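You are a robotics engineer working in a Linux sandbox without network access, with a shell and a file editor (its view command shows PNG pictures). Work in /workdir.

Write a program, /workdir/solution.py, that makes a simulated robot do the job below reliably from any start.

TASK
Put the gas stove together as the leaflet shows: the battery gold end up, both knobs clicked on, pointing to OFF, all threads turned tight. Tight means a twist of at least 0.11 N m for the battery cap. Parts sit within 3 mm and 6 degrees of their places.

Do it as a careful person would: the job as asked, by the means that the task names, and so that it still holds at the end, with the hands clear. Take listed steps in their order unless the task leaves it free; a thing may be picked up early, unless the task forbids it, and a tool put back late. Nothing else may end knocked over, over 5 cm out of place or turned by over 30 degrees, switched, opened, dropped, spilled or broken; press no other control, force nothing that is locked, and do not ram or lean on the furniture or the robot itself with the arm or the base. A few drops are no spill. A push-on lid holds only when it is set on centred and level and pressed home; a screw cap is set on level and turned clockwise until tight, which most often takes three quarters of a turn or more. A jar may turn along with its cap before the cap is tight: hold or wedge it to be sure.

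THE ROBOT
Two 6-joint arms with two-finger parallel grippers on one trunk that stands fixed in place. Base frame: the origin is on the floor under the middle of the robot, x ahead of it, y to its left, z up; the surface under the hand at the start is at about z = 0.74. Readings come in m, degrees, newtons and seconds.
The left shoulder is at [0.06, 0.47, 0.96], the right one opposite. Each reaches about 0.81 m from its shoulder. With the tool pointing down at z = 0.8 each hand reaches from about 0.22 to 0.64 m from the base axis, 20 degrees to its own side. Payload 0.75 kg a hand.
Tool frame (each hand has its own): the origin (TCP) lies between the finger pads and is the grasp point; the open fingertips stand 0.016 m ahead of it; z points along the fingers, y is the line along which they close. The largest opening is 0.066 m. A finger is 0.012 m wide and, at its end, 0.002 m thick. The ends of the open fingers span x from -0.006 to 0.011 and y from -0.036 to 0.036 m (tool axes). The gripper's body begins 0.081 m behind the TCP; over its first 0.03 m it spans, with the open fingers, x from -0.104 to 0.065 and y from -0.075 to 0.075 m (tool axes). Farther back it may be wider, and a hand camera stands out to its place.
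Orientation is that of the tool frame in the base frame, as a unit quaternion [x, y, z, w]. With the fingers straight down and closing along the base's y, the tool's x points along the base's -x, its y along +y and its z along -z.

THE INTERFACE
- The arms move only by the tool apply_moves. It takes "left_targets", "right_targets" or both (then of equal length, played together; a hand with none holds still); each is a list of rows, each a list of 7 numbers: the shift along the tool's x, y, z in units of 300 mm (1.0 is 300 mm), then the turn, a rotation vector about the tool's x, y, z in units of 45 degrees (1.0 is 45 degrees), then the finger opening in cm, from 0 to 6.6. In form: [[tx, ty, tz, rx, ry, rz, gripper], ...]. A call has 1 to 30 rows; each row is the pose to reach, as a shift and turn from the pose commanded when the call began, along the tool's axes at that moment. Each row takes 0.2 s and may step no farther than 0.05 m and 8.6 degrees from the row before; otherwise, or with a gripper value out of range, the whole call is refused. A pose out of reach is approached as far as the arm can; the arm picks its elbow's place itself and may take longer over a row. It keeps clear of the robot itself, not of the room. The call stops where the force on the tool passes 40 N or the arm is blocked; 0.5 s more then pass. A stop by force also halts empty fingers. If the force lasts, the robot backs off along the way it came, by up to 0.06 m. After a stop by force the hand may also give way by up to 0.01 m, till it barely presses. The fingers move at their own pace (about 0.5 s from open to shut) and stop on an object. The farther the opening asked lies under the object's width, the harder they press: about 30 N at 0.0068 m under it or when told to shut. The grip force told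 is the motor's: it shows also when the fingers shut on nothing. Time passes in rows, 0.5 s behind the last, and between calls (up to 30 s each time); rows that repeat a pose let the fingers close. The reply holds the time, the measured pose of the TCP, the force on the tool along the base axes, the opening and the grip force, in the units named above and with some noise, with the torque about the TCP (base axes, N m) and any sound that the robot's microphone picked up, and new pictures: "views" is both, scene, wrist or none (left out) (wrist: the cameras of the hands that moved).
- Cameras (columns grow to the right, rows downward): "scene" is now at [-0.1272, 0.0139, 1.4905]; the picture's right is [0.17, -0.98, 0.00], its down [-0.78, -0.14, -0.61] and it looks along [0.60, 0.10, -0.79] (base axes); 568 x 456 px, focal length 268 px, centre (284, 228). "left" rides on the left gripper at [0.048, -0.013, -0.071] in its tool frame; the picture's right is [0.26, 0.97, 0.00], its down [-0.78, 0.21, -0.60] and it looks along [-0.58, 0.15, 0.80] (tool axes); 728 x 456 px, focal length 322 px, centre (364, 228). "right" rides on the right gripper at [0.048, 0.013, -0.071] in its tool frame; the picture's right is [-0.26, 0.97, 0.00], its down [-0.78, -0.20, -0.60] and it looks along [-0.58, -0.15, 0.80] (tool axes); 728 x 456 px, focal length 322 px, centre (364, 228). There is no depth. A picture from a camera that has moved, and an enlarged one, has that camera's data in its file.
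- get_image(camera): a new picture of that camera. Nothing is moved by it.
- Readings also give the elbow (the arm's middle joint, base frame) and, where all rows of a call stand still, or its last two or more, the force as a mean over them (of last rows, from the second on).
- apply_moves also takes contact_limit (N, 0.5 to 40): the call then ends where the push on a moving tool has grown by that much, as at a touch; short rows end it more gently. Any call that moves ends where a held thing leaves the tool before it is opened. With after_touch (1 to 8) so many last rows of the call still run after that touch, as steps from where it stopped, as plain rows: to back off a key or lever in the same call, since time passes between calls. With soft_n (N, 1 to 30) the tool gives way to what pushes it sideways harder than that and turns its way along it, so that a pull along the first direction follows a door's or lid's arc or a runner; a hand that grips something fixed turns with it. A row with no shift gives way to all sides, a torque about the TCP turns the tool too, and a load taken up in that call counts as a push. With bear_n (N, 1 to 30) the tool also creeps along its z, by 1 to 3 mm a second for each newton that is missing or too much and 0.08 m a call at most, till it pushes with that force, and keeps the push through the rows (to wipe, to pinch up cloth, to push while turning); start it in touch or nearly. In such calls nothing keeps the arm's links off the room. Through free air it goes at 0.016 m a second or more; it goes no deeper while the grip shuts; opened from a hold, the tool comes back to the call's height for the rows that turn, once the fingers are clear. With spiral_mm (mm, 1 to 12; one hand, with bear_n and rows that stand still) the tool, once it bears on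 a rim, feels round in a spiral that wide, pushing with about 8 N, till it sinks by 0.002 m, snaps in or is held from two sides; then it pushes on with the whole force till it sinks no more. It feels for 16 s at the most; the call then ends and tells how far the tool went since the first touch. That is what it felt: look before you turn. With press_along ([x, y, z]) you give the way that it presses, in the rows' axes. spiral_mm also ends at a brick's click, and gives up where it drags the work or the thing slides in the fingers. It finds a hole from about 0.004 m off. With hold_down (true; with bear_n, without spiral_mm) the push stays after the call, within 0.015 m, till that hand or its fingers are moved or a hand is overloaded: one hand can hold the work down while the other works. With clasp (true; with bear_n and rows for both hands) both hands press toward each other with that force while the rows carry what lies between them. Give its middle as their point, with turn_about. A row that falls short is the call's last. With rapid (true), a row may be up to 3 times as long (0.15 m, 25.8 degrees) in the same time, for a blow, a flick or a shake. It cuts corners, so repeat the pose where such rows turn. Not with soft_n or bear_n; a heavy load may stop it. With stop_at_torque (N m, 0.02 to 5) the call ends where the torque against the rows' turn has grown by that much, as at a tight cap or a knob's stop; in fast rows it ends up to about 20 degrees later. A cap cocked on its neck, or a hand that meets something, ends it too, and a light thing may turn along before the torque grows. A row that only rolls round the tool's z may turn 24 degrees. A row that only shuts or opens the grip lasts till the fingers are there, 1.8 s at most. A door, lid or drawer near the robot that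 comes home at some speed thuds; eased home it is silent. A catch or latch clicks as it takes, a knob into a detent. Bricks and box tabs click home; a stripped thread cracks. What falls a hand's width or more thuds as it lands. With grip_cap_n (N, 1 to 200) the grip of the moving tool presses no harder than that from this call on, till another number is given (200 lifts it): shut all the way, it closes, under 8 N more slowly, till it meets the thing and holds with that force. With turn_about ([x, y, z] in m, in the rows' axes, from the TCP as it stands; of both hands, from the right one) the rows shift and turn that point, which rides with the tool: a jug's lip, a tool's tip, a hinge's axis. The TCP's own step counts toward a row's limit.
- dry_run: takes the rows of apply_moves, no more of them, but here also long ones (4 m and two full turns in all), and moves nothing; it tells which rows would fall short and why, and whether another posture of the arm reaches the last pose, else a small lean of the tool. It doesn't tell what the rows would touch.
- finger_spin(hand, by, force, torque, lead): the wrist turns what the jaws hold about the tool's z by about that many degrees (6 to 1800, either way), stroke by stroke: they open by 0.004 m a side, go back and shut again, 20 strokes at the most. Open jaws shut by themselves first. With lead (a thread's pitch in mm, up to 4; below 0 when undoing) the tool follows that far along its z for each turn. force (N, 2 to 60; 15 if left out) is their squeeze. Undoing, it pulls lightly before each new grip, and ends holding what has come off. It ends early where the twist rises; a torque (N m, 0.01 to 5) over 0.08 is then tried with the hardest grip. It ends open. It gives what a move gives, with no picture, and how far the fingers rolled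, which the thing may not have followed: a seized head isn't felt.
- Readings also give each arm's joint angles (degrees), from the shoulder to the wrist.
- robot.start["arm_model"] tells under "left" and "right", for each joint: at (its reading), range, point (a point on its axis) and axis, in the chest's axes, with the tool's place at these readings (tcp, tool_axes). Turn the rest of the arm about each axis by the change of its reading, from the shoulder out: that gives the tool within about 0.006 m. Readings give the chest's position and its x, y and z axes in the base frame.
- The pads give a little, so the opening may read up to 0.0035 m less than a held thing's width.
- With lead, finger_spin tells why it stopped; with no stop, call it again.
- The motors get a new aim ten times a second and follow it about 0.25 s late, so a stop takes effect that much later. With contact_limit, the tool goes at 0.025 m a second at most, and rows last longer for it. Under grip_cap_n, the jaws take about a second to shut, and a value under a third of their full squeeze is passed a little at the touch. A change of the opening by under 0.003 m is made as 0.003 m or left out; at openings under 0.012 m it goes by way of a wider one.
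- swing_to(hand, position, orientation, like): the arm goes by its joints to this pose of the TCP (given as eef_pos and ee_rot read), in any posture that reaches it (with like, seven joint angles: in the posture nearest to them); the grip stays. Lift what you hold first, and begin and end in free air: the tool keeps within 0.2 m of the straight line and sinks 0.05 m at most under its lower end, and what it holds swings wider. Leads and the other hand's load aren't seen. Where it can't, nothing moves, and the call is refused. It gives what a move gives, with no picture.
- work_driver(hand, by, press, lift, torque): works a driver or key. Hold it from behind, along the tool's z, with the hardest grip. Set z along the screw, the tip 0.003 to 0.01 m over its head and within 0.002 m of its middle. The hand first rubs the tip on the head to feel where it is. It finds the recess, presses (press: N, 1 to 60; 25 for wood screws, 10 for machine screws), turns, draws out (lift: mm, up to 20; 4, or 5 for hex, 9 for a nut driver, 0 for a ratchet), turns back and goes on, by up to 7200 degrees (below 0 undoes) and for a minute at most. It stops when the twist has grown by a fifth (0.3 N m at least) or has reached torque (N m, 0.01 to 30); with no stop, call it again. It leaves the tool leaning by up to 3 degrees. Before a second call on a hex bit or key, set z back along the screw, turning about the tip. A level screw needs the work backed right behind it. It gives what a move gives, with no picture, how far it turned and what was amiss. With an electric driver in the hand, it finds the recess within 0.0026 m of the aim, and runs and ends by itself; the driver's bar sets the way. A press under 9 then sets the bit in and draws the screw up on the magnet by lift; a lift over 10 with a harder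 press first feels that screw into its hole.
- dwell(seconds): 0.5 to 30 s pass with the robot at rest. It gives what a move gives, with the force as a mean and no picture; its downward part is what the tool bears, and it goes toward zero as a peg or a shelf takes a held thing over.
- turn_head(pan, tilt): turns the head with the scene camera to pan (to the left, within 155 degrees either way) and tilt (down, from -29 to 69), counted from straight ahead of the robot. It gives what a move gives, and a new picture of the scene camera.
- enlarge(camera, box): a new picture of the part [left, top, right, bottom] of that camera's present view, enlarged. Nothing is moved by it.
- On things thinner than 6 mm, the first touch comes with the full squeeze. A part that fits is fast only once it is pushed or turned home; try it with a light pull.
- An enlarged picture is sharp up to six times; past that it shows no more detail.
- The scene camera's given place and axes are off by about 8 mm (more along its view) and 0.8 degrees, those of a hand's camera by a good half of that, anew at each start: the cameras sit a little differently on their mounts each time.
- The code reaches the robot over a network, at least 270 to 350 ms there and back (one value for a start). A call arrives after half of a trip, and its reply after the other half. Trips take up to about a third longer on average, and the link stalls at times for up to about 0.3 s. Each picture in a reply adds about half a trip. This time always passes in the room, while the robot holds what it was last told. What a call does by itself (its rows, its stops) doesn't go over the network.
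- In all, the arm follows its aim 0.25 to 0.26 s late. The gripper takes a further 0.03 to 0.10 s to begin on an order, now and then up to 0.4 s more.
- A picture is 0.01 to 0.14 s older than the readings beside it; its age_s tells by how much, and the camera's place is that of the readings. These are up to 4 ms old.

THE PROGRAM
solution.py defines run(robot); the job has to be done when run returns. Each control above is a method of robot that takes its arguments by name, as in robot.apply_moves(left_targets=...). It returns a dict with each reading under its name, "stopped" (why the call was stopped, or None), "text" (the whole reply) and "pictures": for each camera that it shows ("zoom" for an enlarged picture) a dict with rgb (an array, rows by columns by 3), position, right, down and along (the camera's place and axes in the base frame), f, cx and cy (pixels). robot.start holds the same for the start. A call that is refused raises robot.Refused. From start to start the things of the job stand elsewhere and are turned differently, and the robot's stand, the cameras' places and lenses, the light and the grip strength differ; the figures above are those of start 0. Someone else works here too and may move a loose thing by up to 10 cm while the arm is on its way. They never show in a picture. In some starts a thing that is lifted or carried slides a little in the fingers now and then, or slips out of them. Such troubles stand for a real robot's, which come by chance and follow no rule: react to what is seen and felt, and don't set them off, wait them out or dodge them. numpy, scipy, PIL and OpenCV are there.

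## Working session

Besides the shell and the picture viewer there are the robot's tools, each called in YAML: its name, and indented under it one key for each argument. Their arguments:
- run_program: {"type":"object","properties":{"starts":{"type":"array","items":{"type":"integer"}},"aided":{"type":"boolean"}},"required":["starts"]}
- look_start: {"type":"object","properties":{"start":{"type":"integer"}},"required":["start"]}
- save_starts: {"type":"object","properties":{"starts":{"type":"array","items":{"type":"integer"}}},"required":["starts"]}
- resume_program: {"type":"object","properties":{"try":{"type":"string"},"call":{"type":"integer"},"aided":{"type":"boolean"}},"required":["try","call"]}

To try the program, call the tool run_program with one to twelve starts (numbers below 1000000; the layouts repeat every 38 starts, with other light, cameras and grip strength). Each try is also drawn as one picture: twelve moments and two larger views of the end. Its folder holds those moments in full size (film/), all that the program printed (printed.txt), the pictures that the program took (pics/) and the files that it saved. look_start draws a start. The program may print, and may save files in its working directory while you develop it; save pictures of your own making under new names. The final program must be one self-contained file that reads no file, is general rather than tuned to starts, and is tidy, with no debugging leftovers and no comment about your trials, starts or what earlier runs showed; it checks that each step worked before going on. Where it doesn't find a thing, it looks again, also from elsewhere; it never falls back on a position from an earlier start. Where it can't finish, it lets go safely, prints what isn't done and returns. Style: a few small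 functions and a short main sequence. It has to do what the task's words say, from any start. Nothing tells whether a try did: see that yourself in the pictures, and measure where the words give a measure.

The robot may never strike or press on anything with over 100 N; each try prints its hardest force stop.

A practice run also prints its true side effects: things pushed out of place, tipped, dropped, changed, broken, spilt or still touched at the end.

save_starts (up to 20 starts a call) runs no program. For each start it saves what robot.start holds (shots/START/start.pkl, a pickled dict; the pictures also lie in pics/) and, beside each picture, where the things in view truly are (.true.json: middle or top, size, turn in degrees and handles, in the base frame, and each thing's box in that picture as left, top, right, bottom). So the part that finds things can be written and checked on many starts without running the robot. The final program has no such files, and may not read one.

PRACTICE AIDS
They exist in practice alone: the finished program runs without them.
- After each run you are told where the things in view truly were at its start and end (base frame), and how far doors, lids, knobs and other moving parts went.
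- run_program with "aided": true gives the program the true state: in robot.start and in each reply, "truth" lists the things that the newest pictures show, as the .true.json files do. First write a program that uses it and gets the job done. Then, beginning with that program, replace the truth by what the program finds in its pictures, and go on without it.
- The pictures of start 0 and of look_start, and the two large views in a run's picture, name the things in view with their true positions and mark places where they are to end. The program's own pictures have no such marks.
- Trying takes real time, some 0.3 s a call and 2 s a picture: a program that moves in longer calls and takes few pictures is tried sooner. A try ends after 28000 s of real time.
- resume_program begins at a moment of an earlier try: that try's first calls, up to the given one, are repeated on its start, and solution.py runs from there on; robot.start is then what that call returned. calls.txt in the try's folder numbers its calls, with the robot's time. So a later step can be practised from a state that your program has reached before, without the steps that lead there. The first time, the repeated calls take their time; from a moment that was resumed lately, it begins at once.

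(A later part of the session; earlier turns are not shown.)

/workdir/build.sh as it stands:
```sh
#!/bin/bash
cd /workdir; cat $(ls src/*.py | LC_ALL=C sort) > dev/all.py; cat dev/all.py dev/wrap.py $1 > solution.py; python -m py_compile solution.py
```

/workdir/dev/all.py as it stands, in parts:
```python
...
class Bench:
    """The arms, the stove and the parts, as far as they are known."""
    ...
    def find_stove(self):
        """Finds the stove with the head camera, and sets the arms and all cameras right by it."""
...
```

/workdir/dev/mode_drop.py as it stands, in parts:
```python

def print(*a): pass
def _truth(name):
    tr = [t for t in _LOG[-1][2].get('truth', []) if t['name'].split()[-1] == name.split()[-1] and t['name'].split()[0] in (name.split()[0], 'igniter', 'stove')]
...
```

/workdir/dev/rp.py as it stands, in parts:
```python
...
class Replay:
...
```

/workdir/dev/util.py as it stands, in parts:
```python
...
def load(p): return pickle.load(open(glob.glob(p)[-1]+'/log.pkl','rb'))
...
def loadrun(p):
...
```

```bash
cd /workdir && cat src/6_handling.py; cat dev/rp.py dev/util.py; cat runs/015_start0/notes.txt; cat runs/015_start0/calls.txt | cut -c1-150
```

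```text
# ---------------------------------------------------------------- handling

def holding(arm, hold):
    return max(hold.width - 0.0055, 0.0005) < arm.width < hold.width + 0.003


def inspect(bench, part, plan):
    """The part's pose as the hand sees it from close by."""
    arm, shape = plan.arm, part.kind.shape
    arm.grip = OPEN
    bench.travel(arm, plan.source @ viewing(plan.grip, shape))
    view = arm.look()
    seen = match(view, part.kind, plan.source, 0.012, 0.0045, 0.1 if lean(plan.source) > 3 else 0.005)
    note("  inspect", part.name, seen.share, (seen.pose - plan.source)[:3, 3] * 1e3, "turn", np.degrees(untwist(inv(plan.source) @ seen.pose)[3:]))
    show(view, shape, seen.pose)
    if seen.share < 0.5 or abs(heading(inv(plan.source) @ seen.pose)) > 15:
        raise Trouble("it is no longer as it was seen")
    return steadied(seen.pose)


def pick(part, plan, seen):
    """Takes the part at the pose where it was seen."""
    arm, hold, depth = plan.arm, plan.hold, depth_of(plan.grip, part.kind.shape)

    def short(distance):
        return seen @ shift(*distance * outward(plan.grip)) @ plan.grip

    arm.grip, arm.snapped = hold.opening, False
    arm.move(short(depth + 0.012), step=0.015)
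    arm.settle(short(depth + 0.004), 0.0013)
    arm.settle(short(0.004), 0.0015, 1)
    arm.settle(short(0), 0.0013, 2)
    if norm((arm.pose - short(0))[:3, 3]) > 0.0025:
        arm.settle(short(0), 0.002, 3)
    arm.set_grip(hold.width - 0.009, grip_cap_n=200)
    note("  gripped", arm.width, (arm.pose - short(0))[:3, 3] * 1e3)
    if not holding(arm, hold):
        raise Trouble("the fingers did not close on it")
    held, middle = inv(arm.pose) @ seen, turn("z", hold.angle) @ shift(hold.along, hold.across)
    arm.held = shift(y=(inv(plan.grip) @ middle - held @ middle)[1, 3]) @ held


def sight_held(arm, view, shape):
    """Corrects the part's pose in the fingers by the picture; tells how well the part is seen there."""
    expected, span = arm.pose @ arm.held, np.arange(-0.009, 0.0091, 0.0015)
    slack = [0.002, 0.002, 0.002, 0.04, 0.04, 0.03 * (shape in (KNOB, SUPPORT))]
    pose, share = refine(view, shape.outline, [expected], np.zeros((1, 3)), slack)
    if share < 0.8:
        tips = arm.pose @ shift(0.004, 0, 0.012)
        poses = [tips @ turn("y", pitch) @ turn("x", bank) @ inv(tips) @ expected
                 for pitch in (0, -5, 5, -10, 10, -16, 16) for bank in (0, -3, 3, -8, 8)]
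        other, better = refine(view, shape.outline, poses, grid(span, [0], span) @ arm.pose[:3, :3].T, slack)
        pose, share = (other, better) if better > share + 0.15 else (pose, share)
    note("  held", share, (inv(expected) @ pose)[:3, 3] * 1e3, np.degrees(untwist(inv(expected) @ pose)[3:]))
    show(view, shape, pose)
    if share > 0.35:
        arm.held = inv(arm.pose) @ pose
    return share


def sight_seat(bench, view, seat, onto=None):
    """The seat's pose as this view has it, from the holes and rims of the hob and from what the part goes onto."""
    marks = moved(inv(seat) @ bench.stove, STOVE_EDGES)
    if not onto:
        return fit(view, lambda eye: marks, seat, [0.0007, 0.0007, 0.0004, 0.001, 0.001, 0.002], (6, 4, 2, 2))[0]
    foot, span = (0, 0, HOB + onto[1] - seat[2, 3]), np.arange(-0.009, 0.0091, 0.0015)
    marks = marks[view.shows(carry(seat, marks[:, :3]))]
    pose, share = refine(view, lambda eye: np.vstack([marks, placed(onto[0], foot, eye)]), [seat],
                         grid(span, span, (-0.003, -0.0015, 0, 0.0015, 0.003)), [0.002, 0.002, 0.001] + [0.005] * 3)
    note("  onto", share, (pose - seat)[:3, 3] * 1e3)
    return shift(*(pose - seat)[:3, 3]) @ seat if share > 0.35 else sight_seat(bench, view, seat)


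def present(bench, part, arm, target, depth, onto=None):
    """Brings the held part over the target; gives the tool's pose at which it will be there."""
    bench.travel(arm, shift(z=depth + 0.012) @ target @ inv(arm.held), part)
    view = arm.look()
    sight_held(arm, view, part.kind.shape)
    if part.kind.shape not in (DRIP, SUPPORT):
        view.hide(carry(arm.pose @ arm.held, part.kind.shape.edges[:, :3]))
    seen = sight_seat(bench, view, target, onto)
    note("  seat", (seen - target)[:3, 3] * 1e3)
    return seen @ inv(arm.held)


def feel_in(arm, goal, enough):
    """Lowers the part to the goal; while it stands on a rim, circles and then pecks round. Tells whether it got there."""
    def height():
        return arm.pose[2, 3] - goal[2, 3]

    arm.move(shift(z=-0.002) @ goal, step=0.002)
    note("  down", (arm.pose - goal)[:3, 3] * 1e3, arm.force)
    for radius in (0.002, 0.003, 0.0045):
        if height() > enough:
            arm.move(*[shift(*point) @ goal for point in circle(0, 0, max(height() - 0.004, -0.002), radius, 10)[:, :3]])
            arm.move(shift(z=-0.002) @ goal, step=0.002)
            note("  wiggle", radius, (arm.pose - goal)[:3, 3] * 1e3, arm.force)
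    for x, y in circle(0, 0, 0, 0.0023, 6)[[0, 3, 1, 4, 2, 5], :2]:
        if height() > enough:
            arm.settle(shift(x, y, height() + 0.003) @ goal, 0.001, 2)
            arm.move(shift(x, y, -0.002) @ goal, step=0.002)
            note("  wiggle peck", (arm.pose - goal)[:3, 3] * 1e3, arm.force)
    return height() < enough


def insert(bench, part, plan):
    """Puts the held part into its seat; gives the tool's pose there."""
    arm, kind = plan.arm, part.kind
    depth = kind.entry - kind.rest
    for _ in range(2):
        goal = present(bench, part, arm, shift(z=kind.rest - kind.seat) @ plan.target, depth, kind.onto)
        arm.settle(shift(z=depth + 0.006) @ goal, 0.0012, 2)
        arm.settle(shift(z=depth + 0.003) @ goal, 0.0008, 4)
        levels = [depth - 0.008, 0] if depth > 0.0105 else [0]
        if all(feel_in(arm, shift(z=level) @ goal, min(depth / 2, 0.004)) for level in levels) or kind.shape in (DRIP, SUPPORT):
            return goal
    raise Trouble("it does not go in")


def put_down(bench, part, plan, pose):
    arm = plan.arm
    goal = present(bench, part, arm, pose, 0.004)
    arm.settle(shift(z=0.006) @ goal, 0.0015, 2)
    arm.move(shift(z=-0.002) @ goal, step=0.002)
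    note("  put", (arm.pose - goal)[:3, 3] * 1e3, arm.force)
    part.pose = pose
    let_go(part, plan)


def let_go(part, plan):
    arm, shape = plan.arm, part.kind.shape
    arm.move(arm.pose)
    grip, arm.held = inv(arm.held), None
    arm.set_grip(plan.hold.opening)
    frame = arm.pose @ inv(grip)
    arm.move(frame @ shift(*(depth_of(grip, shape) + 0.005) * outward(grip)) @ grip, step=0.008)
    arm.grip = OPEN
    arm.move(frame @ viewing(grip, shape))


def click_on(arm, goal):
    """Presses the knob on, harder and harder, until it is heard to snap."""
    for depth in np.arange(0.005, 0.046, 0.003):
        if arm.snapped or arm.force[2] > 32:
            break
        arm.move(shift(z=-depth) @ goal, step=0.003)
        note("  press", (arm.pose - goal)[:3, 3] * 1e3, arm.force, heard(arm.reply))
    return arm.snapped


def tighten(plan, goal):
    """Screws the battery cap down stroke by stroke, until the twist has risen well over what tight needs."""
    arm, grip, cap = plan.arm, inv(plan.arm.held), goal @ plan.arm.held
    middle, centre = bearing(arm.side, cap[:3, 3]), shift(*cap[:3, 3])
    half = max(a for a in range(15, 61, 5)
               if a == 15 or all(strain(arm.side, centre @ turn("z", middle + b) @ grip) < np.inf for b in (a, -a)))
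    start, turned_by, twists = middle + wrap(heading(cap) - middle), 0, [0]

    def at(angle, press=0.0):
        height = max(centre[2, 3] - HOB - PITCH * turned_by / 360, 0)
        return shift(*centre[:2, 3], HOB + height - press) @ turn("z", angle) @ grip

    while turned_by < 1500:
        arm.set_grip(0, grip_cap_n=28)
        stroke = np.arange(start, middle - half, -4.0)[1:]
        for angles in np.array_split(stroke, 1 + len(stroke) // 10) if len(stroke) else []:
            arm.move(*[at(angle, 0.002) for angle in angles])
            turned_by += 4 * len(angles)
            note("  stroke", turned_by, ((arm.pose @ inv(grip))[:3, 3] - [*centre[:2, 3], HOB]) * 1e3, arm.force, arm.torque, arm.width, heard(arm.reply))
            twists.append(arm.torque)
            if min(twists[-2:]) > TIGHT:
                return True
        arm.move(arm.pose)
        arm.set_grip(plan.hold.opening)
        start, grip = middle + half, plan.grip
        arm.move(*[at(angle) for angle in np.linspace(middle - half, start, 9)])
        arm.settle(at(start), 0.0015, 2)
    return False


def sits(bench, name, seat):
    """Whether the head camera sees a part of this name level and the right way up in the seat."""
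    kind, view = KINDS[name], bench.head_view(seat[:3, 3])
    seat = sight_seat(bench, view, seat)
    pose, share, evidence = match(view, kind, seat, 0.009, tilt=0.1, floor=kind.entry - kind.seat)
    flipped = match(view, kind, seat @ kind.shape.resting(tip=180), 0.009, 0.0075)
    note("  sits", name, share, (pose - seat)[:3, 3] * 1e3, "lean", lean(pose), "turn", wrap(heading(pose) - heading(seat)), evidence, flipped.evidence)
    show(view, kind.shape, pose, kind.entry - kind.seat)
    head_check(bench, kind, seat)
    return (share > 0.6 and apart(pose, seat) < 0.003 and np.radians(lean(pose)) * kind.shape.radius < 0.0016
            and abs(wrap(heading(pose) - heading(seat))) < 6 and evidence + 5 > flipped.evidence)


def advance(bench, part, seat):
    """Carries the part once: into its seat, or to a spot from which it can be got there."""
    shape, there = part.kind.shape, apart(part.pose, seat) < 0.005 and lean(part.pose) < 10
    if there and shape not in (LID, KNOB) and sits(bench, part.name, seat):
        part.pose, part.fitted = seat, True
        return
    plan = bench.route(part, seat)
    arm = plan.arm
    bench.failures.append((part.name, arm, plan.hold, plan.tilt))
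    pick(part, plan, inspect(bench, part, plan))
    try:
        if not plan.direct:
            put_down(bench, part, plan, plan.target)
        elif there and (shape is LID or shape is KNOB and abs(wrap(heading(part.pose) - heading(seat))) < 10):
            goal = arm.pose
        else:
            goal = insert(bench, part, plan)
    except Trouble:
        if arm.held is not None and holding(arm, plan.hold):
            put_down(bench, part, plan, plan.source)
        raise
    if plan.direct:
        part.pose = plan.target
        fast = tighten(plan, goal) if shape is LID else shape is not KNOB or click_on(arm, goal)
        let_go(part, plan)
        part.fitted = fast and sits(bench, part.name, plan.target)
        if not part.fitted:
            raise Trouble("it does not sit right" if fast else "it is not fast")
    bench.failures.pop()


def retreat(arm):
    """Opens the fingers and lifts the hand clear."""
    for _ in range(3):
        try:
            arm.held = None
            arm.set_grip(min(arm.width + 0.014, OPEN))
            return arm.move(shift(z=np.clip(0.93 - arm.pose[2, 3], 0, 0.05)) @ arm.pose, step=0.01)
        except Trouble:
            continue


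def fit_part(bench, name, place):
    """Does one step of the leaflet, with a new look and a new try after each mishap."""
    seat, before, part, mishap = bench.seat(name, place), bench.head_view(), None, False
    for _ in range(12):
        try:
            if mishap and part in bench.parts:
                bench.trace(part, seat, before)
            mishap, part = False, bench.find(name, seat)
            if not part:
                break
            advance(bench, part, seat)
            if part.fitted:
                return
        except Trouble as trouble:
            mishap = True
            print(f"{name}: {trouble}")
            note("TROUBLE", name, trouble)
            for arm in bench.arms:
                retreat(arm)
    raise Trouble(f"the {name} could not be {'fitted' if part else 'found'}")


def run(robot):
    bench, steps = Bench(robot), list(STEPS)
    try:
        bench.find_stove()
        while steps:
            fit_part(bench, *steps[0])
            steps.pop(0)
        print("The stove is put together.")
    except Trouble as trouble:
        for arm in bench.arms:
            retreat(arm)
        print(f"Stopped, as {trouble}. Not done:", ", ".join(name for name, _ in steps))


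# offline replay helpers
exec(open('/workdir/dev/util.py').read())
class Replay:
    class Refused(Exception): pass
    class End(Exception): pass
    def __init__(s,L): s.L=L; s.i=0; s.start=s._rep(0)
    def _rep(s,i):
        r=dict(s.L[i][2]); r['pictures']={k:getpic(s.L,i,k) for k in r['pictures']}; return r
    def __getattr__(s,name):
        def call(**kw):
            s.i+=1
            if s.i>=len(s.L): raise Replay.End()
            assert s.L[s.i][0]==name,(s.i,s.L[s.i][0],name)
            return s._rep(s.i)
        return call
def run_code(run):
    d=sorted(glob.glob('/workdir/runs/'+run))[-1]
    return open(d+'/solution.py').read().split('# ---- development wrapper')[0]
def last_reading(L,i):
    while 'left_eef_pos' not in L[i][2]: i-=1
    return L[i][2]
def view_at(L,i,arms,scene=None):
    cam=L[i][1].get('camera')
    pic=getpic(L,i)
    if cam=='scene': return View(pic,scene.pose)
    a=arms[cam]; a.take(last_reading(L,i)); return a.look(pic)
def overlay(view,T,E,im=None,col=(0,255,0),scale=1):
    im=cv2.resize(view.rgb,None,fx=scale,fy=scale,interpolation=cv2.INTER_CUBIC) if im is None else im
    for u,v in view.pixel(carry(T,E[:,:3]))*scale:
        if 1<=u<im.shape[1]-1 and 1<=v<im.shape[0]-1: im[int(v-.5):int(v-.5)+2,int(u-.5):int(u-.5)+2]=col
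    return im
def note(*a): pass
exec(open('/workdir/dev/base.py').read())
import glob, json, os, sys
np.set_printoptions(suppress=True,linewidth=200,precision=2)
def load(p): return pickle.load(open(glob.glob(p)[-1]+'/log.pkl','rb'))
def rectify(pic,c,z,half=(.16,.28),res=.0005):
    X,Y=np.meshgrid(np.arange(half[0],-half[0],-res),np.arange(half[1],-half[1],-res),indexing='ij')
    uv=proj(pic,np.stack([X+c[0],Y+c[1],0*X+z],-1)).astype(np.float32)
    return cv2.remap(pic['rgb'],uv[...,0]-.5,uv[...,1]-.5,cv2.INTER_CUBIC)
def mosaic(ims,cols,path='/workdir/pics/a.png',scale=1,rgb=True):
    h=max(i.shape[0] for i in ims); w=max(i.shape[1] for i in ims)
    rows=-(-len(ims)//cols); o=np.zeros((rows*h,cols*w,3),np.uint8)
    for k,i in enumerate(ims):
        if i.ndim==2: i=np.dstack([i]*3)
        o[k//cols*h:k//cols*h+i.shape[0],k%cols*w:k%cols*w+i.shape[1]]=i[...,::-1] if rgb else i
    if scale!=1: o=cv2.resize(o,None,fx=scale,fy=scale,interpolation=cv2.INTER_AREA if scale<1 else cv2.INTER_CUBIC)
    cv2.imwrite(path,o)
import zlib
def loadrun(p):
    d=sorted(glob.glob(p if '/' in p else '/workdir/runs/'+p))[-1]
    L=pickle.load(open(d+'/log.pkl','rb')); idx={}
    cache=d+'/crc.pkl'
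    if os.path.exists(cache): idx=pickle.load(open(cache,'rb'))
    else:
        for f in glob.glob(d+'/pics/*.png'):
            idx[zlib.crc32(np.ascontiguousarray(cv2.imread(f)[...,::-1]).tobytes())]=f
        try: pickle.dump(idx,open(cache,'wb'))
        except OSError: pass
    for n,kw,r in L:
        for p in r['pictures'].values(): p['file']=idx.get(p['crc'])
    return L
def getpic(L,i,key=None):
    ps=L[i][2]['pictures']; p=dict(ps[key] if key else list(ps.values())[0])
    p['rgb']=np.ascontiguousarray(cv2.imread(p['file'])[...,::-1]); return p
1 0.9 s swing_to
2 1.9 s swing_to
3 4.3 s apply_moves
4 7.4 s apply_moves
5 7.7 s enlarge
6 8.2 s enlarge
7 8.6 s enlarge
8 9.1 s enlarge
9 9.5 s enlarge
10 10.0 s enlarge
11 12.9 s apply_moves
12 13.2 s get_image
```

```bash
cd /workdir && export OMP_NUM_THREADS=1 && cat > /tmp/r.py <<'E'
exec(open('/workdir/dev/all.py').read())
exec(open('/workdir/dev/rp.py').read())
exec(open('/workdir/dev/all.py').read())
def note(*a): print(*a)
L=loadrun('015_start0')
b=Bench(Replay(L)); b.find_stove()
E
python /tmp/r.py 2>&1 | tail -20
```

```text
fingers left 0.9826614856719971 [3.12 1.01 1.39]
Traceback (most recent call last):
  File "/tmp/r.py", line 6, in <module>
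    b=Bench(Replay(L)); b.find_stove()
                        ~~~~~~~~~~~~^^
  File "<string>", line 857, in find_stove
  File "<string>", line 872, in survey
  File "<string>", line 760, in sight_stove
  File "<string>", line 734, in look
  File "<string>", line 12, in call
Replay.End
```

```bash
cd /workdir && python - <<'E'
p='dev/mode_drop.py'; s=open(p).read()
s=s.replace("def print(*a): pass\n","import builtins as _b\ndef print(*a, **k):\n    if k or 'Traceback' in str(a[0]): _b.print(*a, **k)\n")
open(p,'w').write(s)
E
./build.sh && cat dev/drops.py
```

```text
import sys,glob,re
for d in sorted(glob.glob('/workdir/runs/'+sys.argv[1])):
    out=[];cur=None
    for l in open(d+'/notes.txt'):
        if ' DROP ' in l:
            m=re.match(r'\[(\d+)\] DROP ([a-z ]+) (\d+) (\d+) \[([^\]]*)\] (.*)',l)
            p=[float(x) for x in m[5].split()]
            T=[([float(x) for x in a.replace(',',' ').split()],int(float(t))) for a,t in re.findall(r'array\(\[([^\]]*)\]\), ([\d.]+)',m[6])]
            c,t=min(T,key=lambda e:(e[0][0]-p[0])**2+(e[0][1]-p[1])**2) if T else ([0,0,0],-1)
            cur=['%s@%s z%.0f>(%.0f %.0f %.0f) t%d'%(''.join(w[0] for w in m[2].split())+m[2][1:3]*(' ' not in m[2]),m[1],p[2],*c,t),0]
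        elif cur and 'TROUBLE' in l: cur[1]+=1
        elif cur and ('FITTED' in l or 'FAILED' in l):
            out.append(cur[0]+(' FAIL' if 'FAILED' in l else ' ok%d'%(cur[1]-1) if cur[1]>1 else '')); cur=None
    print(d[-8:],' | '.join(out))
```

run_program:
  starts: [92,93,94,95]
  aided: true

```text
start 92: the program ran to its end; ended at 2452 s after 1088 calls; force stops 0; side effects: none; picture: runs/016_start92/film.png
truly, at the start (base frame, m): drip ring middle [0.467, -0.37, 0.748], turned -76.0 degrees; large burner base middle [0.316, -0.309, 0.752], turned -89.0 degrees; large flame ring middle [0.306, -0.417, 0.749], turned 126.0 degrees; large burner cap middle [0.295, -0.229, 0.748], turned -91.0 degrees; pan support middle [0.685, -0.432, 0.772], turned -97.0 degrees; drip ring middle [0.431, 0.492, 0.748], turned -25.0 degrees; small burner base middle [0.298, 0.32, 0.752], turned 83.0 degrees; small flame ring middle [0.29, 0.479, 0.749], turned -152.0 degrees; small burner cap middle [0.434, 0.351, 0.748], turned -165.0 degrees; pan support middle [0.639, 0.368, 0.772], turned -86.0 degrees; igniter battery middle [0.274, 0.07, 0.765], turned -3.0 degrees; stove knob middle [0.292, -0.095, 0.754], turned -169.0 degrees; stove knob middle [0.508, 0.343, 0.754], turned -38.0 degrees; battery cap middle [0.309, 0.157, 0.752], turned -170.0 degrees; gas stove middle [0.515, -0.011, 0.785], turned -90.0 degrees
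truly, at the end (base frame, m): drip ring middle [0.539, -0.132, 0.818], turned -27.0 degrees; large burner base middle [0.536, 0.137, 0.826], turned -73.0 degrees; large flame ring middle [0.536, 0.136, 0.84], turned -174.0 degrees; large burner cap middle [0.536, 0.135, 0.85], turned -77.0 degrees; pan support middle [0.685, -0.432, 0.772], turned -97.0 degrees; drip ring middle [0.537, 0.137, 0.818], turned -111.0 degrees; small burner base middle [0.539, -0.132, 0.826], turned 71.0 degrees; small flame ring middle [0.54, -0.131, 0.84], turned 163.0 degrees; small burner cap middle [0.54, -0.131, 0.85], turned 156.0 degrees; pan support middle [0.535, 0.137, 0.835], turned -90.0 degrees; stove knob middle [0.292, -0.095, 0.754], turned -169.0 degrees; stove knob middle [0.508, 0.343, 0.754], turned -38.0 degrees; battery cap middle [0.582, 0.003, 0.822], turned 165.0 degrees
battery cap: it does not sit right
battery cap: it does not sit right
drip ring: it does not sit right
large flame ring: it does not sit right
pan support: it does not sit right
pan support: it is no longer as it was seen
pan support: it does not sit right
pan support: it is no longer as it was seen
pan support: it does not sit right
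pan support: it is no longer as it was seen
pan support: it does not sit right
pan support: it does not sit right
pan support: it does not sit right
pan support: it is no longer as it was seen
pan support: it is no longer as it was seen
pan support: it does not sit right
Stopped, as the pan support could not be fitted. Not done: pan support, pan support, knob, knob

start 93: the program ran to its end; ended at 1464 s after 809 calls; force stops 0; side effects: none; picture: runs/016_start93/film.png
truly, at the start (base frame, m): drip ring middle [0.533, -0.398, 0.748], turned -117.0 degrees; large burner base middle [0.357, -0.32, 0.752], turned 76.0 degrees; large flame ring middle [0.352, -0.53, 0.749], turned 143.0 degrees; large burner cap middle [0.378, -0.223, 0.748], turned -1.0 degrees; pan support middle [0.753, -0.421, 0.772], turned 116.0 degrees; drip ring middle [0.483, 0.349, 0.748], turned -98.0 degrees; small burner base middle [0.608, 0.513, 0.752], turned 142.0 degrees; small flame ring middle [0.35, 0.318, 0.749], turned -122.0 degrees; small burner cap middle [0.5, 0.514, 0.748], turned -140.0 degrees; pan support middle [0.781, 0.401, 0.772], turned -116.0 degrees; igniter battery middle [0.395, 0.238, 0.765], turned -70.0 degrees; stove knob middle [0.366, 0.103, 0.754], turned 31.0 degrees; stove knob middle [0.358, 0.182, 0.754], turned 135.0 degrees; battery cap middle [0.373, -0.09, 0.752], turned -125.0 degrees; gas stove middle [0.565, -0.011, 0.785], turned -90.0 degrees
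truly, at the end (base frame, m): drip ring middle [0.591, -0.135, 0.818], turned -61.0 degrees; large burner base middle [0.591, 0.134, 0.826], turned 103.0 degrees; large flame ring middle [0.591, 0.134, 0.84], turned -132.0 degrees; large burner cap middle [0.591, 0.133, 0.85], turned -35.0 degrees; pan support middle [0.59, -0.135, 0.835], turned -179.0 degrees; drip ring middle [0.591, 0.134, 0.818], turned -127.0 degrees; small burner base middle [0.589, -0.135, 0.826], turned 68.0 degrees; small flame ring middle [0.588, -0.134, 0.84], turned -148.0 degrees; small burner cap middle [0.588, -0.134, 0.85], turned 131.0 degrees; pan support middle [0.589, 0.136, 0.835], turned 179.0 degrees; stove knob middle [0.465, -0.062, 0.824], turned -88.0 degrees; stove knob middle [0.465, 0.061, 0.824], turned -91.0 degrees; battery cap middle [0.635, 0.0, 0.822], turned -155.0 degrees
large burner cap: the fingers did not close on it
large burner cap: it does not go in
The stove is put together.

start 94: the program ran to its end; ended at 1347 s after 736 calls; force stops 0; side effects: none; picture: runs/016_start94/film.png
truly, at the start (base frame, m): drip ring middle [0.427, -0.388, 0.748], turned -92.0 degrees; large burner base middle [0.269, -0.303, 0.752], turned -118.0 degrees; large flame ring middle [0.363, -0.522, 0.749], turned -65.0 degrees; large burner cap middle [0.248, -0.208, 0.748], turned -94.0 degrees; pan support middle [0.724, -0.36, 0.772], turned 92.0 degrees; drip ring middle [0.456, 0.356, 0.748], turned -18.0 degrees; small burner base middle [0.258, 0.315, 0.752], turned 52.0 degrees; small flame ring middle [0.297, 0.513, 0.749], turned 147.0 degrees; small burner cap middle [0.251, 0.225, 0.748], turned 8.0 degrees; pan support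 middle [0.663, 0.424, 0.772], turned -10.0 degrees; igniter battery middle [0.249, 0.38, 0.765], turned 168.0 degrees; stove knob middle [0.262, -0.061, 0.754], turned -115.0 degrees; stove knob middle [0.253, 0.152, 0.754], turned 140.0 degrees; battery cap middle [0.265, -0.147, 0.752], turned -90.0 degrees; gas stove middle [0.465, -0.011, 0.785], turned -90.0 degrees
truly, at the end (base frame, m): drip ring middle [0.49, -0.134, 0.818], turned -70.0 degrees; large burner base middle [0.49, 0.134, 0.826], turned 148.0 degrees; large flame ring middle [0.49, 0.136, 0.84], turned 79.0 degrees; large burner cap middle [0.489, 0.136, 0.85], turned -163.0 degrees; pan support middle [0.491, -0.133, 0.835], turned 90.0 degrees; drip ring middle [0.492, 0.135, 0.818], turned -26.0 degrees; small burner base middle [0.491, -0.134, 0.826], turned 109.0 degrees; small flame ring middle [0.492, -0.135, 0.84], turned -34.0 degrees; small burner cap middle [0.492, -0.135, 0.85], turned 92.0 degrees; pan support middle [0.49, 0.134, 0.835], turned -90.0 degrees; stove knob middle [0.365, -0.061, 0.824], turned -89.0 degrees; stove knob middle [0.365, 0.061, 0.824], turned -92.0 degrees; battery cap middle [0.535, 0.0, 0.822], turned -69.0 degrees
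small flame ring: it does not go in
small flame ring: it does not go in
The stove is put together.

start 95: the program ran to its end; ended at 980 s after 533 calls; force stops 1, the hardest at 53 N; side effects: none; picture: runs/016_start95/film.png
truly, at the start (base frame, m): drip ring middle [0.417, -0.319, 0.748], turned -74.0 degrees; large burner base middle [0.259, -0.243, 0.752], turned 156.0 degrees; large flame ring middle [0.324, -0.47, 0.749], turned -16.0 degrees; large burner cap middle [0.268, -0.158, 0.748], turned -80.0 degrees; pan support middle [0.696, -0.362, 0.772], turned 143.0 degrees; drip ring middle [0.434, 0.487, 0.748], turned 89.0 degrees; small burner base middle [0.26, 0.424, 0.752], turned 180.0 degrees; small flame ring middle [0.262, 0.512, 0.749], turned -22.0 degrees; small burner cap middle [0.512, 0.344, 0.748], turned -18.0 degrees; pan support middle [0.646, 0.509, 0.772], turned -160.0 degrees; igniter battery middle [0.248, 0.352, 0.765], turned -88.0 degrees; stove knob middle [0.268, 0.102, 0.754], turned -132.0 degrees; stove knob middle [0.272, -0.087, 0.754], turned -117.0 degrees; battery cap middle [0.279, -0.017, 0.752], turned 88.0 degrees; gas stove middle [0.465, 0.039, 0.785], turned -90.0 degrees; stove leaflet middle [0.734, 0.005, 0.873], turned -90.0 degrees
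truly, at the end (base frame, m): drip ring middle [0.491, -0.084, 0.818], turned -22.0 degrees; large burner base middle [0.489, 0.185, 0.826], turned 133.0 degrees; large flame ring middle [0.49, 0.186, 0.84], turned 124.0 degrees; large burner cap middle [0.49, 0.186, 0.85], turned -27.0 degrees; pan support middle [0.491, -0.083, 0.835], turned -180.0 degrees; drip ring middle [0.489, 0.185, 0.818], turned 71.0 degrees; small burner base middle [0.491, -0.085, 0.826], turned -113.0 degrees; small flame ring middle [0.492, -0.084, 0.84], turned 170.0 degrees; small burner cap middle [0.492, -0.083, 0.85], turned -8.0 degrees; pan support middle [0.488, 0.186, 0.835], turned -180.0 degrees; stove knob middle [0.365, 0.111, 0.824], turned -90.0 degrees; stove knob middle [0.365, -0.011, 0.824], turned -89.0 degrees; battery cap middle [0.535, 0.05, 0.822], turned 52.0 degrees
small burner cap: it does not sit right
small burner cap: stopped in row 1 (right hand): the force on the tool passed its limit at 53 N (the readings are from after the stop); the commanded pose is now the measured one
The stove is put together.
```

```bash
cd /workdir && grep -v settle runs/016_start92/notes.txt | grep -E "sits|TRUE|TROUBLE|left|right|trace|  at" | cut -c1-190 | head -70
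```

```text
[12] fingers left 0.98 [0.15 0.69 5.18]
[32] left 10 [ 0.   -0.07 -0.19 -0.71 -0.69 -0.95] [-0.35  2.9  -3.27] [ 0.24 -0.25 -0.17] [517.21  -1.56 810.  ]
[34] fingers right 1.0 [-0.66 -2.07  1.55]
[54] right 10 [ 0.71  0.6  -0.52 -3.46  1.32 -0.69] [ 2.64  0.13 -1.96] [-0.02 -0.46 -0.27] [514.79  -4.96 810.  ]
[61] plan battery right direct 4.6 (0, 0, 0) 38 [274.37  66.26 739.99] 0 [584.79  -5.29 780.  ] 0
[84]   sits battery 0.94 [-1.17 -1.16 -0.01] lean 1.15 turn 0.0 18.11 -12.68
[84]   TRUE [-0.06 -0.91 -0.  ] 0 -53.0
[85] plan battery cap right direct 3.4 (0, 0, 0) 38 [309.39 153.3  740.  ] 0 [584.79  -5.29 810.  ] 0
[210]   sits battery cap 1.0 [0.56 0.02 0.04] lean 4.61 turn -0.0 16.55 20.93
[210]   TRUE [-0.06 -0.06 -0.01] 0 164.0
[210] TROUBLE battery cap it does not sit right
[217] trace battery cap 2281 [300.53 151.84 752.  ] []
[220] trace battery cap 2195 [572.76  -5.3  822.  ] [(np.float64(1.0), 15, 1), (np.float64(0.82), 15, 7), (np.float64(0.66), 14, 1)]
[220]   at [583.62  -6.1  822.53] 0.0
[220] plan battery cap right direct 2.9 (0, 0, 0) 45 [583.62  -6.1  810.53] 0 [584.79  -5.29 810.  ] 0
[244]   sits battery cap 1.0 [ 0.55 -0.01  0.04] lean 4.61 turn -0.0001 18.93 21.05
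[244]   TRUE [-0.05 -0.09 -0.01] 0 164.0
[244] TROUBLE battery cap it does not sit right
[251] trace battery cap 2242 [300.53 151.93 752.  ] []
[254] trace battery cap 2195 [572.76  -5.3  822.  ] [(np.float64(0.79), 22, 1), (np.float64(0.96), 18, 0), (np.float64(0.9), 15, 179)]
[254]   at [576.79 -11.19 830.68] 0.0
[254] plan battery cap left direct 3.2 (0, 0, 0) 45 [576.79 -11.19 818.68] 0 [584.79  -5.29 810.  ] 0
[288]   sits battery cap 0.97 [-0.56  2.52  0.  ] lean 0.11 turn -0.0 18.49 21.28
[288]   TRUE [-1.45  1.88  0.57] 0 165.0
[289] plan drip ring left direct 0.5 (0, 0, -0.0645) 10 [432.26 486.87 739.97] 0 [540.42 129.92 810.  ] 0
[310]   sits drip ring 0.91 [-1.92  3.72 -0.03] lean 0.23 turn 0.0 74.15 13.22
[310]   TRUE [-3.05  2.95  0.77] 0 -97.0
[310] TROUBLE drip ring it does not sit right
[317] trace drip ring 6271 [427.72 481.45 740.  ] []
[319] trace drip ring 5214 [528.37 132.91 810.  ] [(np.float64(0.91), 137, 0), (np.float64(0.91), 137, 0), (np.float64(0.92), 71, 0)]
[319]   at [535.73 134.06 817.96] 0.0
[319] plan drip ring left direct 0.3 (0, 0, -0.0645) 0 [535.73 134.06 810.16] 0 [540.42 129.92 810.  ] 0
[346]   sits drip ring 0.91 [-0.98  1.64 -0.01] lean 0.35 turn 0.0001 73.83 13.73
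[346]   TRUE [-2.04  0.95  0.77] 0 -111.0
[347] plan drip ring right direct 0.4 (0, 0, 0.0645) 0 [ 464.58 -374.49  739.98] 0 [ 539.16 -140.08  810.  ] 0
[372]   sits drip ring 0.94 [ 1.05  0.83 -0.05] lean 0.0341 turn 0.0 79.76 23.47
[372]   TRUE [0.05 0.94 0.67] 0 -27.0
[373] plan large base right relay 4.0 (0, 0, 0) 0 [ 314.36 -313.08  739.99] 0 [309.79  -4.   740.  ] 0
[390] plan large base left direct 0.7 (0, 0, 0) 10 [309.79  -4.   740.  ] 0 [540.42 129.92 814.  ] 0
[416]   sits large base 0.85 [-0.98  2.04  0.03] lean 0.94 turn -0.0002 53.63 5.39
[416]   TRUE [-2.13  2.02  0.55] 0 -74.0
[417] plan small base left relay 3.8 (0, 0, 0) 0 [299.31 316.36 740.  ] 0 [310.07  56.   740.  ] 0
[435] plan small base right direct 0.4 (0, 0, 0) 10 [310.07  56.   740.  ] 0 [ 539.16 -140.08  814.  ] 0
[460]   sits small base 0.76 [0.36 0.25 0.02] lean 1.4 turn 0.0001 34.4 8.61
[460]   TRUE [-0.97 -0.07  0.49] 0 71.0
[461] plan large flame ring right relay 4.1 (0, 0, 0.023) 0 [ 303.73 -420.86  739.98] 0 [309.79  -4.   740.  ] 0
[477] plan large flame ring left direct 0.6 (0, 0, -0.023) 10 [309.79  -4.   740.  ] 0 [540.42 129.92 831.2 ] 0
[504]   sits large flame ring 0.91 [-2.    2.24  0.01] lean 0.16 turn 0.0 42.91 10.03
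[504]   TRUE [-3.16  2.3   0.65] 0 -171.0
[504] TROUBLE large flame ring it does not sit right
[511] trace large flame ring 4053 [ 294.8  -408.75  752.  ] []
[514] trace large flame ring 4906 [540.71 136.2  822.  ] [(np.float64(0.87), 64, 0), (np.float64(0.95), 56, 1), (np.float64(0.87), 29, 4)]
[514]   at [535.49 132.41 840.44] 0.0
[514] plan large flame ring left direct 0.5 (0, 0, -0.023) 20 [535.49 132.41 831.69] 0 [540.42 129.92 831.2 ] 0
[553]   sits large flame ring 0.95 [-2.    1.77 -0.02] lean 0.0635 turn -0.0 46.42 7.54
[553]   TRUE [-3.16  1.36  0.66] 0 -174.0
[554] plan small flame ring left relay 4.5 (0, 0, 0) 0 [291.53 474.93 740.  ] 0 [310.07  56.   740.  ] 0
[571] plan small flame ring right direct 0.7 (0, 0, 0) 10 [310.07  56.   740.  ] 0 [ 539.16 -140.08  831.2 ] 0
[592]   sits small flame ring 0.98 [ 1.13  1.53 -0.  ] lean 0.46 turn -0.0 43.12 14.93
[592]   TRUE [-0.03  1.76  0.53] 0 162.0
[593] plan large burner cap right relay 4.1 (0, 0, 0) 0 [ 293.47 -233.35  740.  ] 0 [309.79  -4.   740.  ] 0
[611] plan large burner cap left direct 0.8 (0, 0, 0) 20 [309.79  -4.   740.  ] 0 [540.42 129.92 842.  ] 0
[636]   sits large burner cap 0.99 [-1.48 -0.05  0.01] lean 0.17 turn -0.0 21.47 12.32
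[636]   TRUE [-2.17 -0.84  0.6 ] 0 -77.0
[637] plan small burner cap left relay 4.0 (0, 0, 0) 0 [435.24 346.16 740.  ] 0 [310.07  56.   740.  ] 0
[654] plan small burner cap right direct 0.6 (0, 0, 0) 10 [310.07  56.   740.  ] 0 [ 539.16 -140.08  842.  ] 0
[677]   sits small burner cap 0.91 [ 2.14  2.   -0.01] lean 0.7 turn 0.0 17.35 9.32
[677]   TRUE [1.   1.75 0.49] 0 156.0
[678] plan pan support left direct 0.5 (0, -0.042, 0) 10 [640.76 364.21 739.97] 0 [540.42 129.92 803.  ] 0
[722]   sits pan support 0.46 [10.02 -1.27  0.03] lean 1.37 turn -1.28 -51.86 -259.57
```

```bash
cd /workdir && export OMP_NUM_THREADS=1 && grep -v settle runs/016_start92/notes.txt | awk -F'[][]' '$2>=254 && $2<=310 || $2>=678 && $2<=800' | cut -c1-170; python - <<'E'
exec(open('/workdir/dev/util.py').read())
L=loadrun('016_start92')
last=None
for i,(n,kw,r) in enumerate(L):
    for t in r.get('truth',[]):
        if t['name']=='gas stove':
            c=np.round(np.array(t['centre'])*1e3,1).tolist()+[t['yaw']]
            if c!=last: print(i,c); last=c
E
```

```text
[254] trace battery cap 2195 [572.76  -5.3  822.  ] [(np.float64(0.79), 22, 1), (np.float64(0.96), 18, 0), (np.float64(0.9), 15, 179)]
[254]   at [576.79 -11.19 830.68] 0.0
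[254] plan battery cap left direct 3.2 (0, 0, 0) 45 [576.79 -11.19 818.68] 0 [584.79  -5.29 810.  ] 0
[257]   inspect battery cap 0.73 [ 6.46  6.16 -7.69] turn [-0.02  0.09 -0.  ]
[264]   gripped 0.0396 [ 0.92 -0.15 -0.86]
[266]   held 0.92 [ 2.84 -0.19 -0.98] [-0.08 -0.47 -2.12]
[266]   onto 0.33 [-1.6   0.11  0.12]
[266]   seat [-0.42  0.34 -0.19]
[273]   down [ 0.15  0.13 -2.81] [-23.5  21.5   6.6]
[275]   stroke 28 [ 1.21 -8.    1.55] [-10.3   4.4  -4.2] 0.47 0.0379 []
[282]   stroke 56 [ 4.45 -2.92  3.95] [ 14.1 -13.8   0.1] 0.64 0.0383 []
[288]   sits battery cap 0.97 [-0.56  2.52  0.  ] lean 0.11 turn -0.0 18.49 21.28
[288]   TRUE [-1.45  1.88  0.57] 0 165.0
[289] plan drip ring left direct 0.5 (0, 0, -0.0645) 10 [432.26 486.87 739.97] 0 [540.42 129.92 810.  ] 0
[291]   inspect drip ring 0.78 [ 1.76  0.01 -0.06] turn [-0.15  0.07 -0.  ]
[298]   gripped 0.0019 [ 0.11  0.62 -0.25]
[300]   held 0.75 [ 3.24 -0.69  2.76] [1.6  0.27 0.52]
[300]   onto 0.47 [-4.81  3.92 -0.37]
[300]   seat [-4.81  3.92 -0.37]
[304]   down [0.13 0.67 1.58] [-1.9  0.8  0.8]
[310]   sits drip ring 0.91 [-1.92  3.72 -0.03] lean 0.23 turn 0.0 74.15 13.22
[310]   TRUE [-3.05  2.95  0.77] 0 -97.0
[310] TROUBLE drip ring it does not sit right
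[678] plan pan support left direct 0.5 (0, -0.042, 0) 10 [640.76 364.21 739.97] 0 [540.42 129.92 803.  ] 0
[680]   inspect pan support 0.86 [ 0.96 -2.15  1.23] turn [-0.12 -0.24 -0.04]
[686]   gripped 0.0056 [-0.61 -0.03  0.34]
[688]   held 0.46 [-0.03 -0.27  0.55] [-0.39 -0.2   0.06]
[688]   seat [-0.06 -0.12  0.03]
[692]   down [ 2.51 -1.61  7.67] [ 2.4  0.1 10.9]
[694]   wiggle 0.002 [ 3.08 -3.42  7.77] [2.4 0.  9.1]
[696]   wiggle 0.003 [ 2.97 -4.12  7.68] [ 5.7 -3.4  5.4]
[698]   wiggle 0.0045 [ 2.08 -4.11  7.58] [ 8.6 -5.2  1.4]
[701]   wiggle peck [3.44 0.28 7.75] [-5.3  3.1  5.4]
[704]   wiggle peck [ 0.89 -1.91  7.54] [1.2 0.4 6.7]
[707]   wiggle peck [0.45 1.6  7.23] [-0.8  1.2 10.8]
[710]   wiggle peck [ 3.29 -3.22  7.37] [ 2.2 -0.6 10. ]
[713]   wiggle peck [-2.37  0.    6.72] [-3.5  2.7  9. ]
[716]   wiggle peck [ 3.88 -3.93  7.27] [-1.4 -0.4  7.2]
[722]   sits pan support 0.46 [10.02 -1.27  0.03] lean 1.37 turn -1.28 -51.86 -259.57
[722]   TRUE [ 5.11 -4.03  7.19] 0 -91.0
[722] TROUBLE pan support it does not sit right
[729] trace pan support 23835 [580.92 247.12 752.  ] []
[731] trace pan support 478 [540.42 129.92 810.  ] [(np.float64(0.8), 220, 0), (np.float64(0.79), 211, 0), (np.float64(0.72), 133, 1)]
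[731]   at [545.58 126.1  842.69] 0.0
[731] plan pan support left direct 0.5 (0, -0.042, 0) 20 [545.58 126.1  810.84] 0 [540.42 129.92 803.  ] 0
[733]   inspect pan support 0.0 [-0.42 -0.25 -0.75] turn [-0.23 -0.17  0.19]
[733] TROUBLE pan support it is no longer as it was seen
[741] trace pan support 23785 [582.27 247.   752.  ] [(np.float64(0.72), 48, 2)]
[741]   at [546.44 126.48 839.6 ] 0.0
[741] plan pan support left direct 1.1 (0, -0.042, 0) 30 [546.44 126.48 807.75] 0 [540.42 129.92 803.  ] 0
[743]   inspect pan support 0.76 [-1.31 -0.82  2.05] turn [ 0.01 -0.17 -0.18]
[751]   gripped 0.0056 [ 0.9  -0.31  0.37]
[753]   held 0.55 [-0.29 -0.19  0.88] [ 0.38 -0.35 -0.43]
[753]   seat [-0.02  0.   -0.01]
[758]   down [ 2.53 -1.67  7.32] [-1.2  2.9  6.2]
[760]   wiggle 0.002 [ 4.6  -4.35  7.25] [ 0.7 -2.1  8.8]
[762]   wiggle 0.003 [ 5.   -4.76  7.15] [ 2.7 -1.7  8. ]
[764]   wiggle 0.0045 [ 4.01 -5.35  6.95] [ 6.3 -4.   1.8]
[767]   wiggle peck [ 4.28 -0.64  6.93] [-0.9  0.4  7.5]
[770]   wiggle peck [ 0.39 -2.99  7.1 ] [-0.5  0.1  6. ]
[773]   wiggle peck [0.47 1.52 6.78] [-6.5  4.4  8. ]
[776]   wiggle peck [ 2.19 -4.08  6.92] [-1.7  1.4  6.7]
[779]   wiggle peck [-0.94 -0.93  6.9 ] [-0.7 -0.7  6.3]
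[782]   wiggle peck [ 5.92 -2.36  6.85] [-1.   0.7  8.8]
[788]   sits pan support 0.42 [ 7.63 -1.    0.17] lean 0.25 turn -0.21 -79.09 -268.11
[788]   TRUE [ 6.56 -1.97  7.36] 0 -90.0
[788] TROUBLE pan support it does not sit right
[795] trace pan support 23644 [582.59 249.16 752.  ] []
[797] trace pan support 478 [540.42 129.92 810.  ] [(np.float64(0.82), 205, 0), (np.float64(0.72), 117, 1)]
[797]   at [546.67 127.76 842.31] 0.0
[797] plan pan support left direct 1.6 (0, 0.042, 0) 30 [546.67 127.76 810.46] 0 [540.42 129.92 803.  ] 0
[799]   inspect pan support 0.0 [-1.19 -0.18  0.68] turn [0.08 0.22 0.29]
[799] TROUBLE pan support it is no longer as it was seen
0 [515.0, -11.0, 785.0, -90.0]
265 [514.0, -10.0, 785.0, -90.0]
268 [513.0, -9.0, 785.0, -90.0]
269 [512.0, -8.0, 785.0, -89.0]
```

```bash
cd /workdir && export OMP_NUM_THREADS=1 && grep -n -A16 "def follow_stove" src_bak4/5_bench.py; grep -n "follow_stove" src_bak4/*.py; python - <<'E'
import glob,pickle,numpy as np
for d in sorted(glob.glob('/workdir/runs/0*')):
    try: L=pickle.load(open(d+'/log.pkl','rb'))
    except Exception: continue
    c=[t['centre'] for n,kw,r in L for t in r.get('truth',[]) if t['name']=='gas stove']
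    if len(c)>1 and np.ptp(np.array(c),axis=0).max()>0.0015: print(d[-12:],np.ptp(np.array(c),axis=0)*1e3)
E
grep -h "inspect" runs/01[0-6]*/notes.txt | awk -F'[][]' '{split($4,a," "); d=sqrt(a[1]^2+a[2]^2); if (d>9) print}' | cut -c1-120 | head -20
```

```text
110:    def follow_stove(self):
111-        rough, holes = match_holes(self.scene, self.stove, 0.12)
112-        if holes >= 4:
113-            stove = fit(self.scene, lambda eye: STOVE_EDGES, on_hob(rough), [0.005, 0.005, 0, 0, 0, 0.02])[0]
114-            for part in self.parts:
115-                part.pose = stove @ inv(self.stove) @ part.pose if part.fitted else part.pose
116-            note("stove moved", (stove - self.stove)[:3, 3] * 1e3, heading(stove) - heading(self.stove))
117-            self.stove = stove
118-
119-    def look_again(self, name, place):
120-        """Forgets the loose parts that the head camera no longer sees in their places, and seeks them anew."""
121-        for arm in self.arms:
122-            self.park(arm)
123-        self.scene = table_view(self.robot, self.overview, self.scene.pose)
124-        self.follow_stove()
125-        kind, seat = KINDS[name], self.seat(name, place)
126-        for part in [part for part in self.parts if not part.fitted]:
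src_bak4/5_bench.py:110:    def follow_stove(self):
src_bak4/5_bench.py:124:        self.follow_stove()
[92]   inspect battery cap 0.0 [-10.79  -7.09   0.01] turn 0.0
[207]   inspect small base 0.0663 [-12.77 -10.68  -0.28] turn 0.0
[236]   inspect small flame ring 0.89 [ 4.48  8.78 -1.28] turn 0.0549
[79]   inspect battery 0.0 [-7.92  9.41  0.73] turn 0.0
[131]   inspect battery 0.39 [9.62 2.01 0.59] turn 0.0
[157]   inspect battery 0.0 [12.41 -7.93 -0.83] turn -0.0
[183]   inspect battery 0.4 [10.2   1.69 -0.43] turn 0.0
[403]   inspect large base 0.34 [10.12  2.8   0.1 ] turn -0.0675
[423]   inspect large base 0.3 [10.46  2.44  0.45] turn 0.0755
[433]   inspect large base 0.36 [10.51  2.8   2.69] turn 0.0733
[453]   inspect large base 0.32 [10.07  2.3   0.37] turn 0.0089
[491]   inspect small base 0.0132 [  0.9  -12.65  -0.57] turn 0.0
[1508]   inspect knob 0.85 [ 10.94 -10.81  -0.29] turn 0.68
[330]   inspect large base 0.48 [13.29  2.95  0.34] turn -0.0035
[350]   inspect large base 0.44 [7.93 6.1  4.38] turn 0.0329
[360]   inspect large base 0.78 [13.6   0.58  2.22] turn 0.0479
[382]   inspect large base 0.67 [11.1   3.76 -5.46] turn 0.037
[384]   inspect large base 0.54 [-12.23   1.01  -5.88] turn -0.0
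[414]   inspect large base 0.28 [10.2   3.69 -0.3 ] turn 0.0
[508]   inspect small base 0.13 [ 7.85 13.35  5.21] turn 5.1
  File "<stdin>", line 5, in <module>
ValueError: too many values to unpack (expected 3)
```

```bash
cd /workdir && for s in 93 94 95; do echo == $s; grep -v settle runs/016_start$s/notes.txt | grep -E "TROUBLE|trace|  at|STOPPED" | cut -c1-200; done; grep -h "sits" runs/016*/notes.txt | grep -v "pan support 0.[0-5]" | awk '{n=$3; if ($4 !~ /^[0-9]/) n=n" "$4; if ($5 !~ /^[0-9[]/ && $4 !~ /^[0-9]/) n=n" "$5; print n, $(NF-1), $NF, $(NF-1)-$NF}' | sort | awk '{k=$1" "$2; if ($2 ~ /^[-0-9]/) k=$1; a[k]=a[k]" "int($NF)} END{for (k in a) print k, a[k]}'
```

```text
== 93
[505] TROUBLE large burner cap the fingers did not close on it
[513] trace large burner cap 2300 [344.99  34.45 752.  ] [(np.float64(0.8), 19, 16), (np.float64(1.0), 17, 11), (np.float64(0.62), 7, 10)]
[513]   at [354.26  35.   747.85] 16.1
[599] TROUBLE large burner cap it does not go in
[607] trace large burner cap 2354 [350.79  28.43 752.  ] [(np.float64(0.95), 28, 0), (np.float64(0.82), 19, 17), (np.float64(1.0), 17, 11)]
[607]   at [359.49  29.7  748.4 ] 0.0
== 94
[422] TROUBLE small flame ring it does not go in
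[430] trace small flame ring 3332 [283.51 502.21 752.  ] []
[432] trace small flame ring 2731 [368.87   1.29 822.  ] [(np.float64(0.74), 17, 4), (np.float64(0.73), 14, 6), (np.float64(0.7), -8, 169)]
[432]   at [372.62   1.51 819.56] 4.05
[514] TROUBLE small flame ring it does not go in
[522] trace small flame ring 3356 [283.48 502.17 752.  ] []
[525] trace small flame ring 2731 [368.87  -1.54 822.  ] [(np.float64(0.92), 55, 0), (np.float64(0.9), 55, 0), (np.float64(0.89), 47, 1)]
[525]   at [372.54  -0.59 819.57] 0.0
== 95
[401] TROUBLE small burner cap it does not sit right
[408] trace small burner cap 2917 [497.78 -80.09 822.  ] [(np.float64(0.7), 0, 30), (np.float64(0.64), 0, 35), (np.float64(0.61), -13, 146)]
[408]   at [482.58 -78.81 857.46] 30.32
[419] STOPPED stopped in row 1 (right hand): the force on the tool passed its limit at 53 N (the readings are from after the stop); the commanded pose is now the measured one
[419] TROUBLE small burner cap stopped in row 1 (right hand): the force on the tool passed its limit at 53 N (the readings are from after the stop); the commanded pose is now the measured one
[427] trace small burner cap 2928 [500.07 -82.48 822.  ] [(np.float64(0.8), 10, 2), (np.float64(0.91), 4, 15), (np.float64(0.78), 3, 34)]
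[427]   at [485.37 -80.11 853.43] 0.0
battery  31 27 30 28
battery cap  -4 -2 -2 -3 2 0
small burner  16 6 8 8 11
large flame  35 32 38 46 47
small base  25 22 36 31
large base  48 47 45 44
knob  35 37 36 43 35 36
small flame  26 28 30 31
pan support  530 536 528 497 508 538 531 529 523 538 539 509 537 536
large burner  11 8 9 18
drip ring  51 60 60 65 67 71 59 65 56
```

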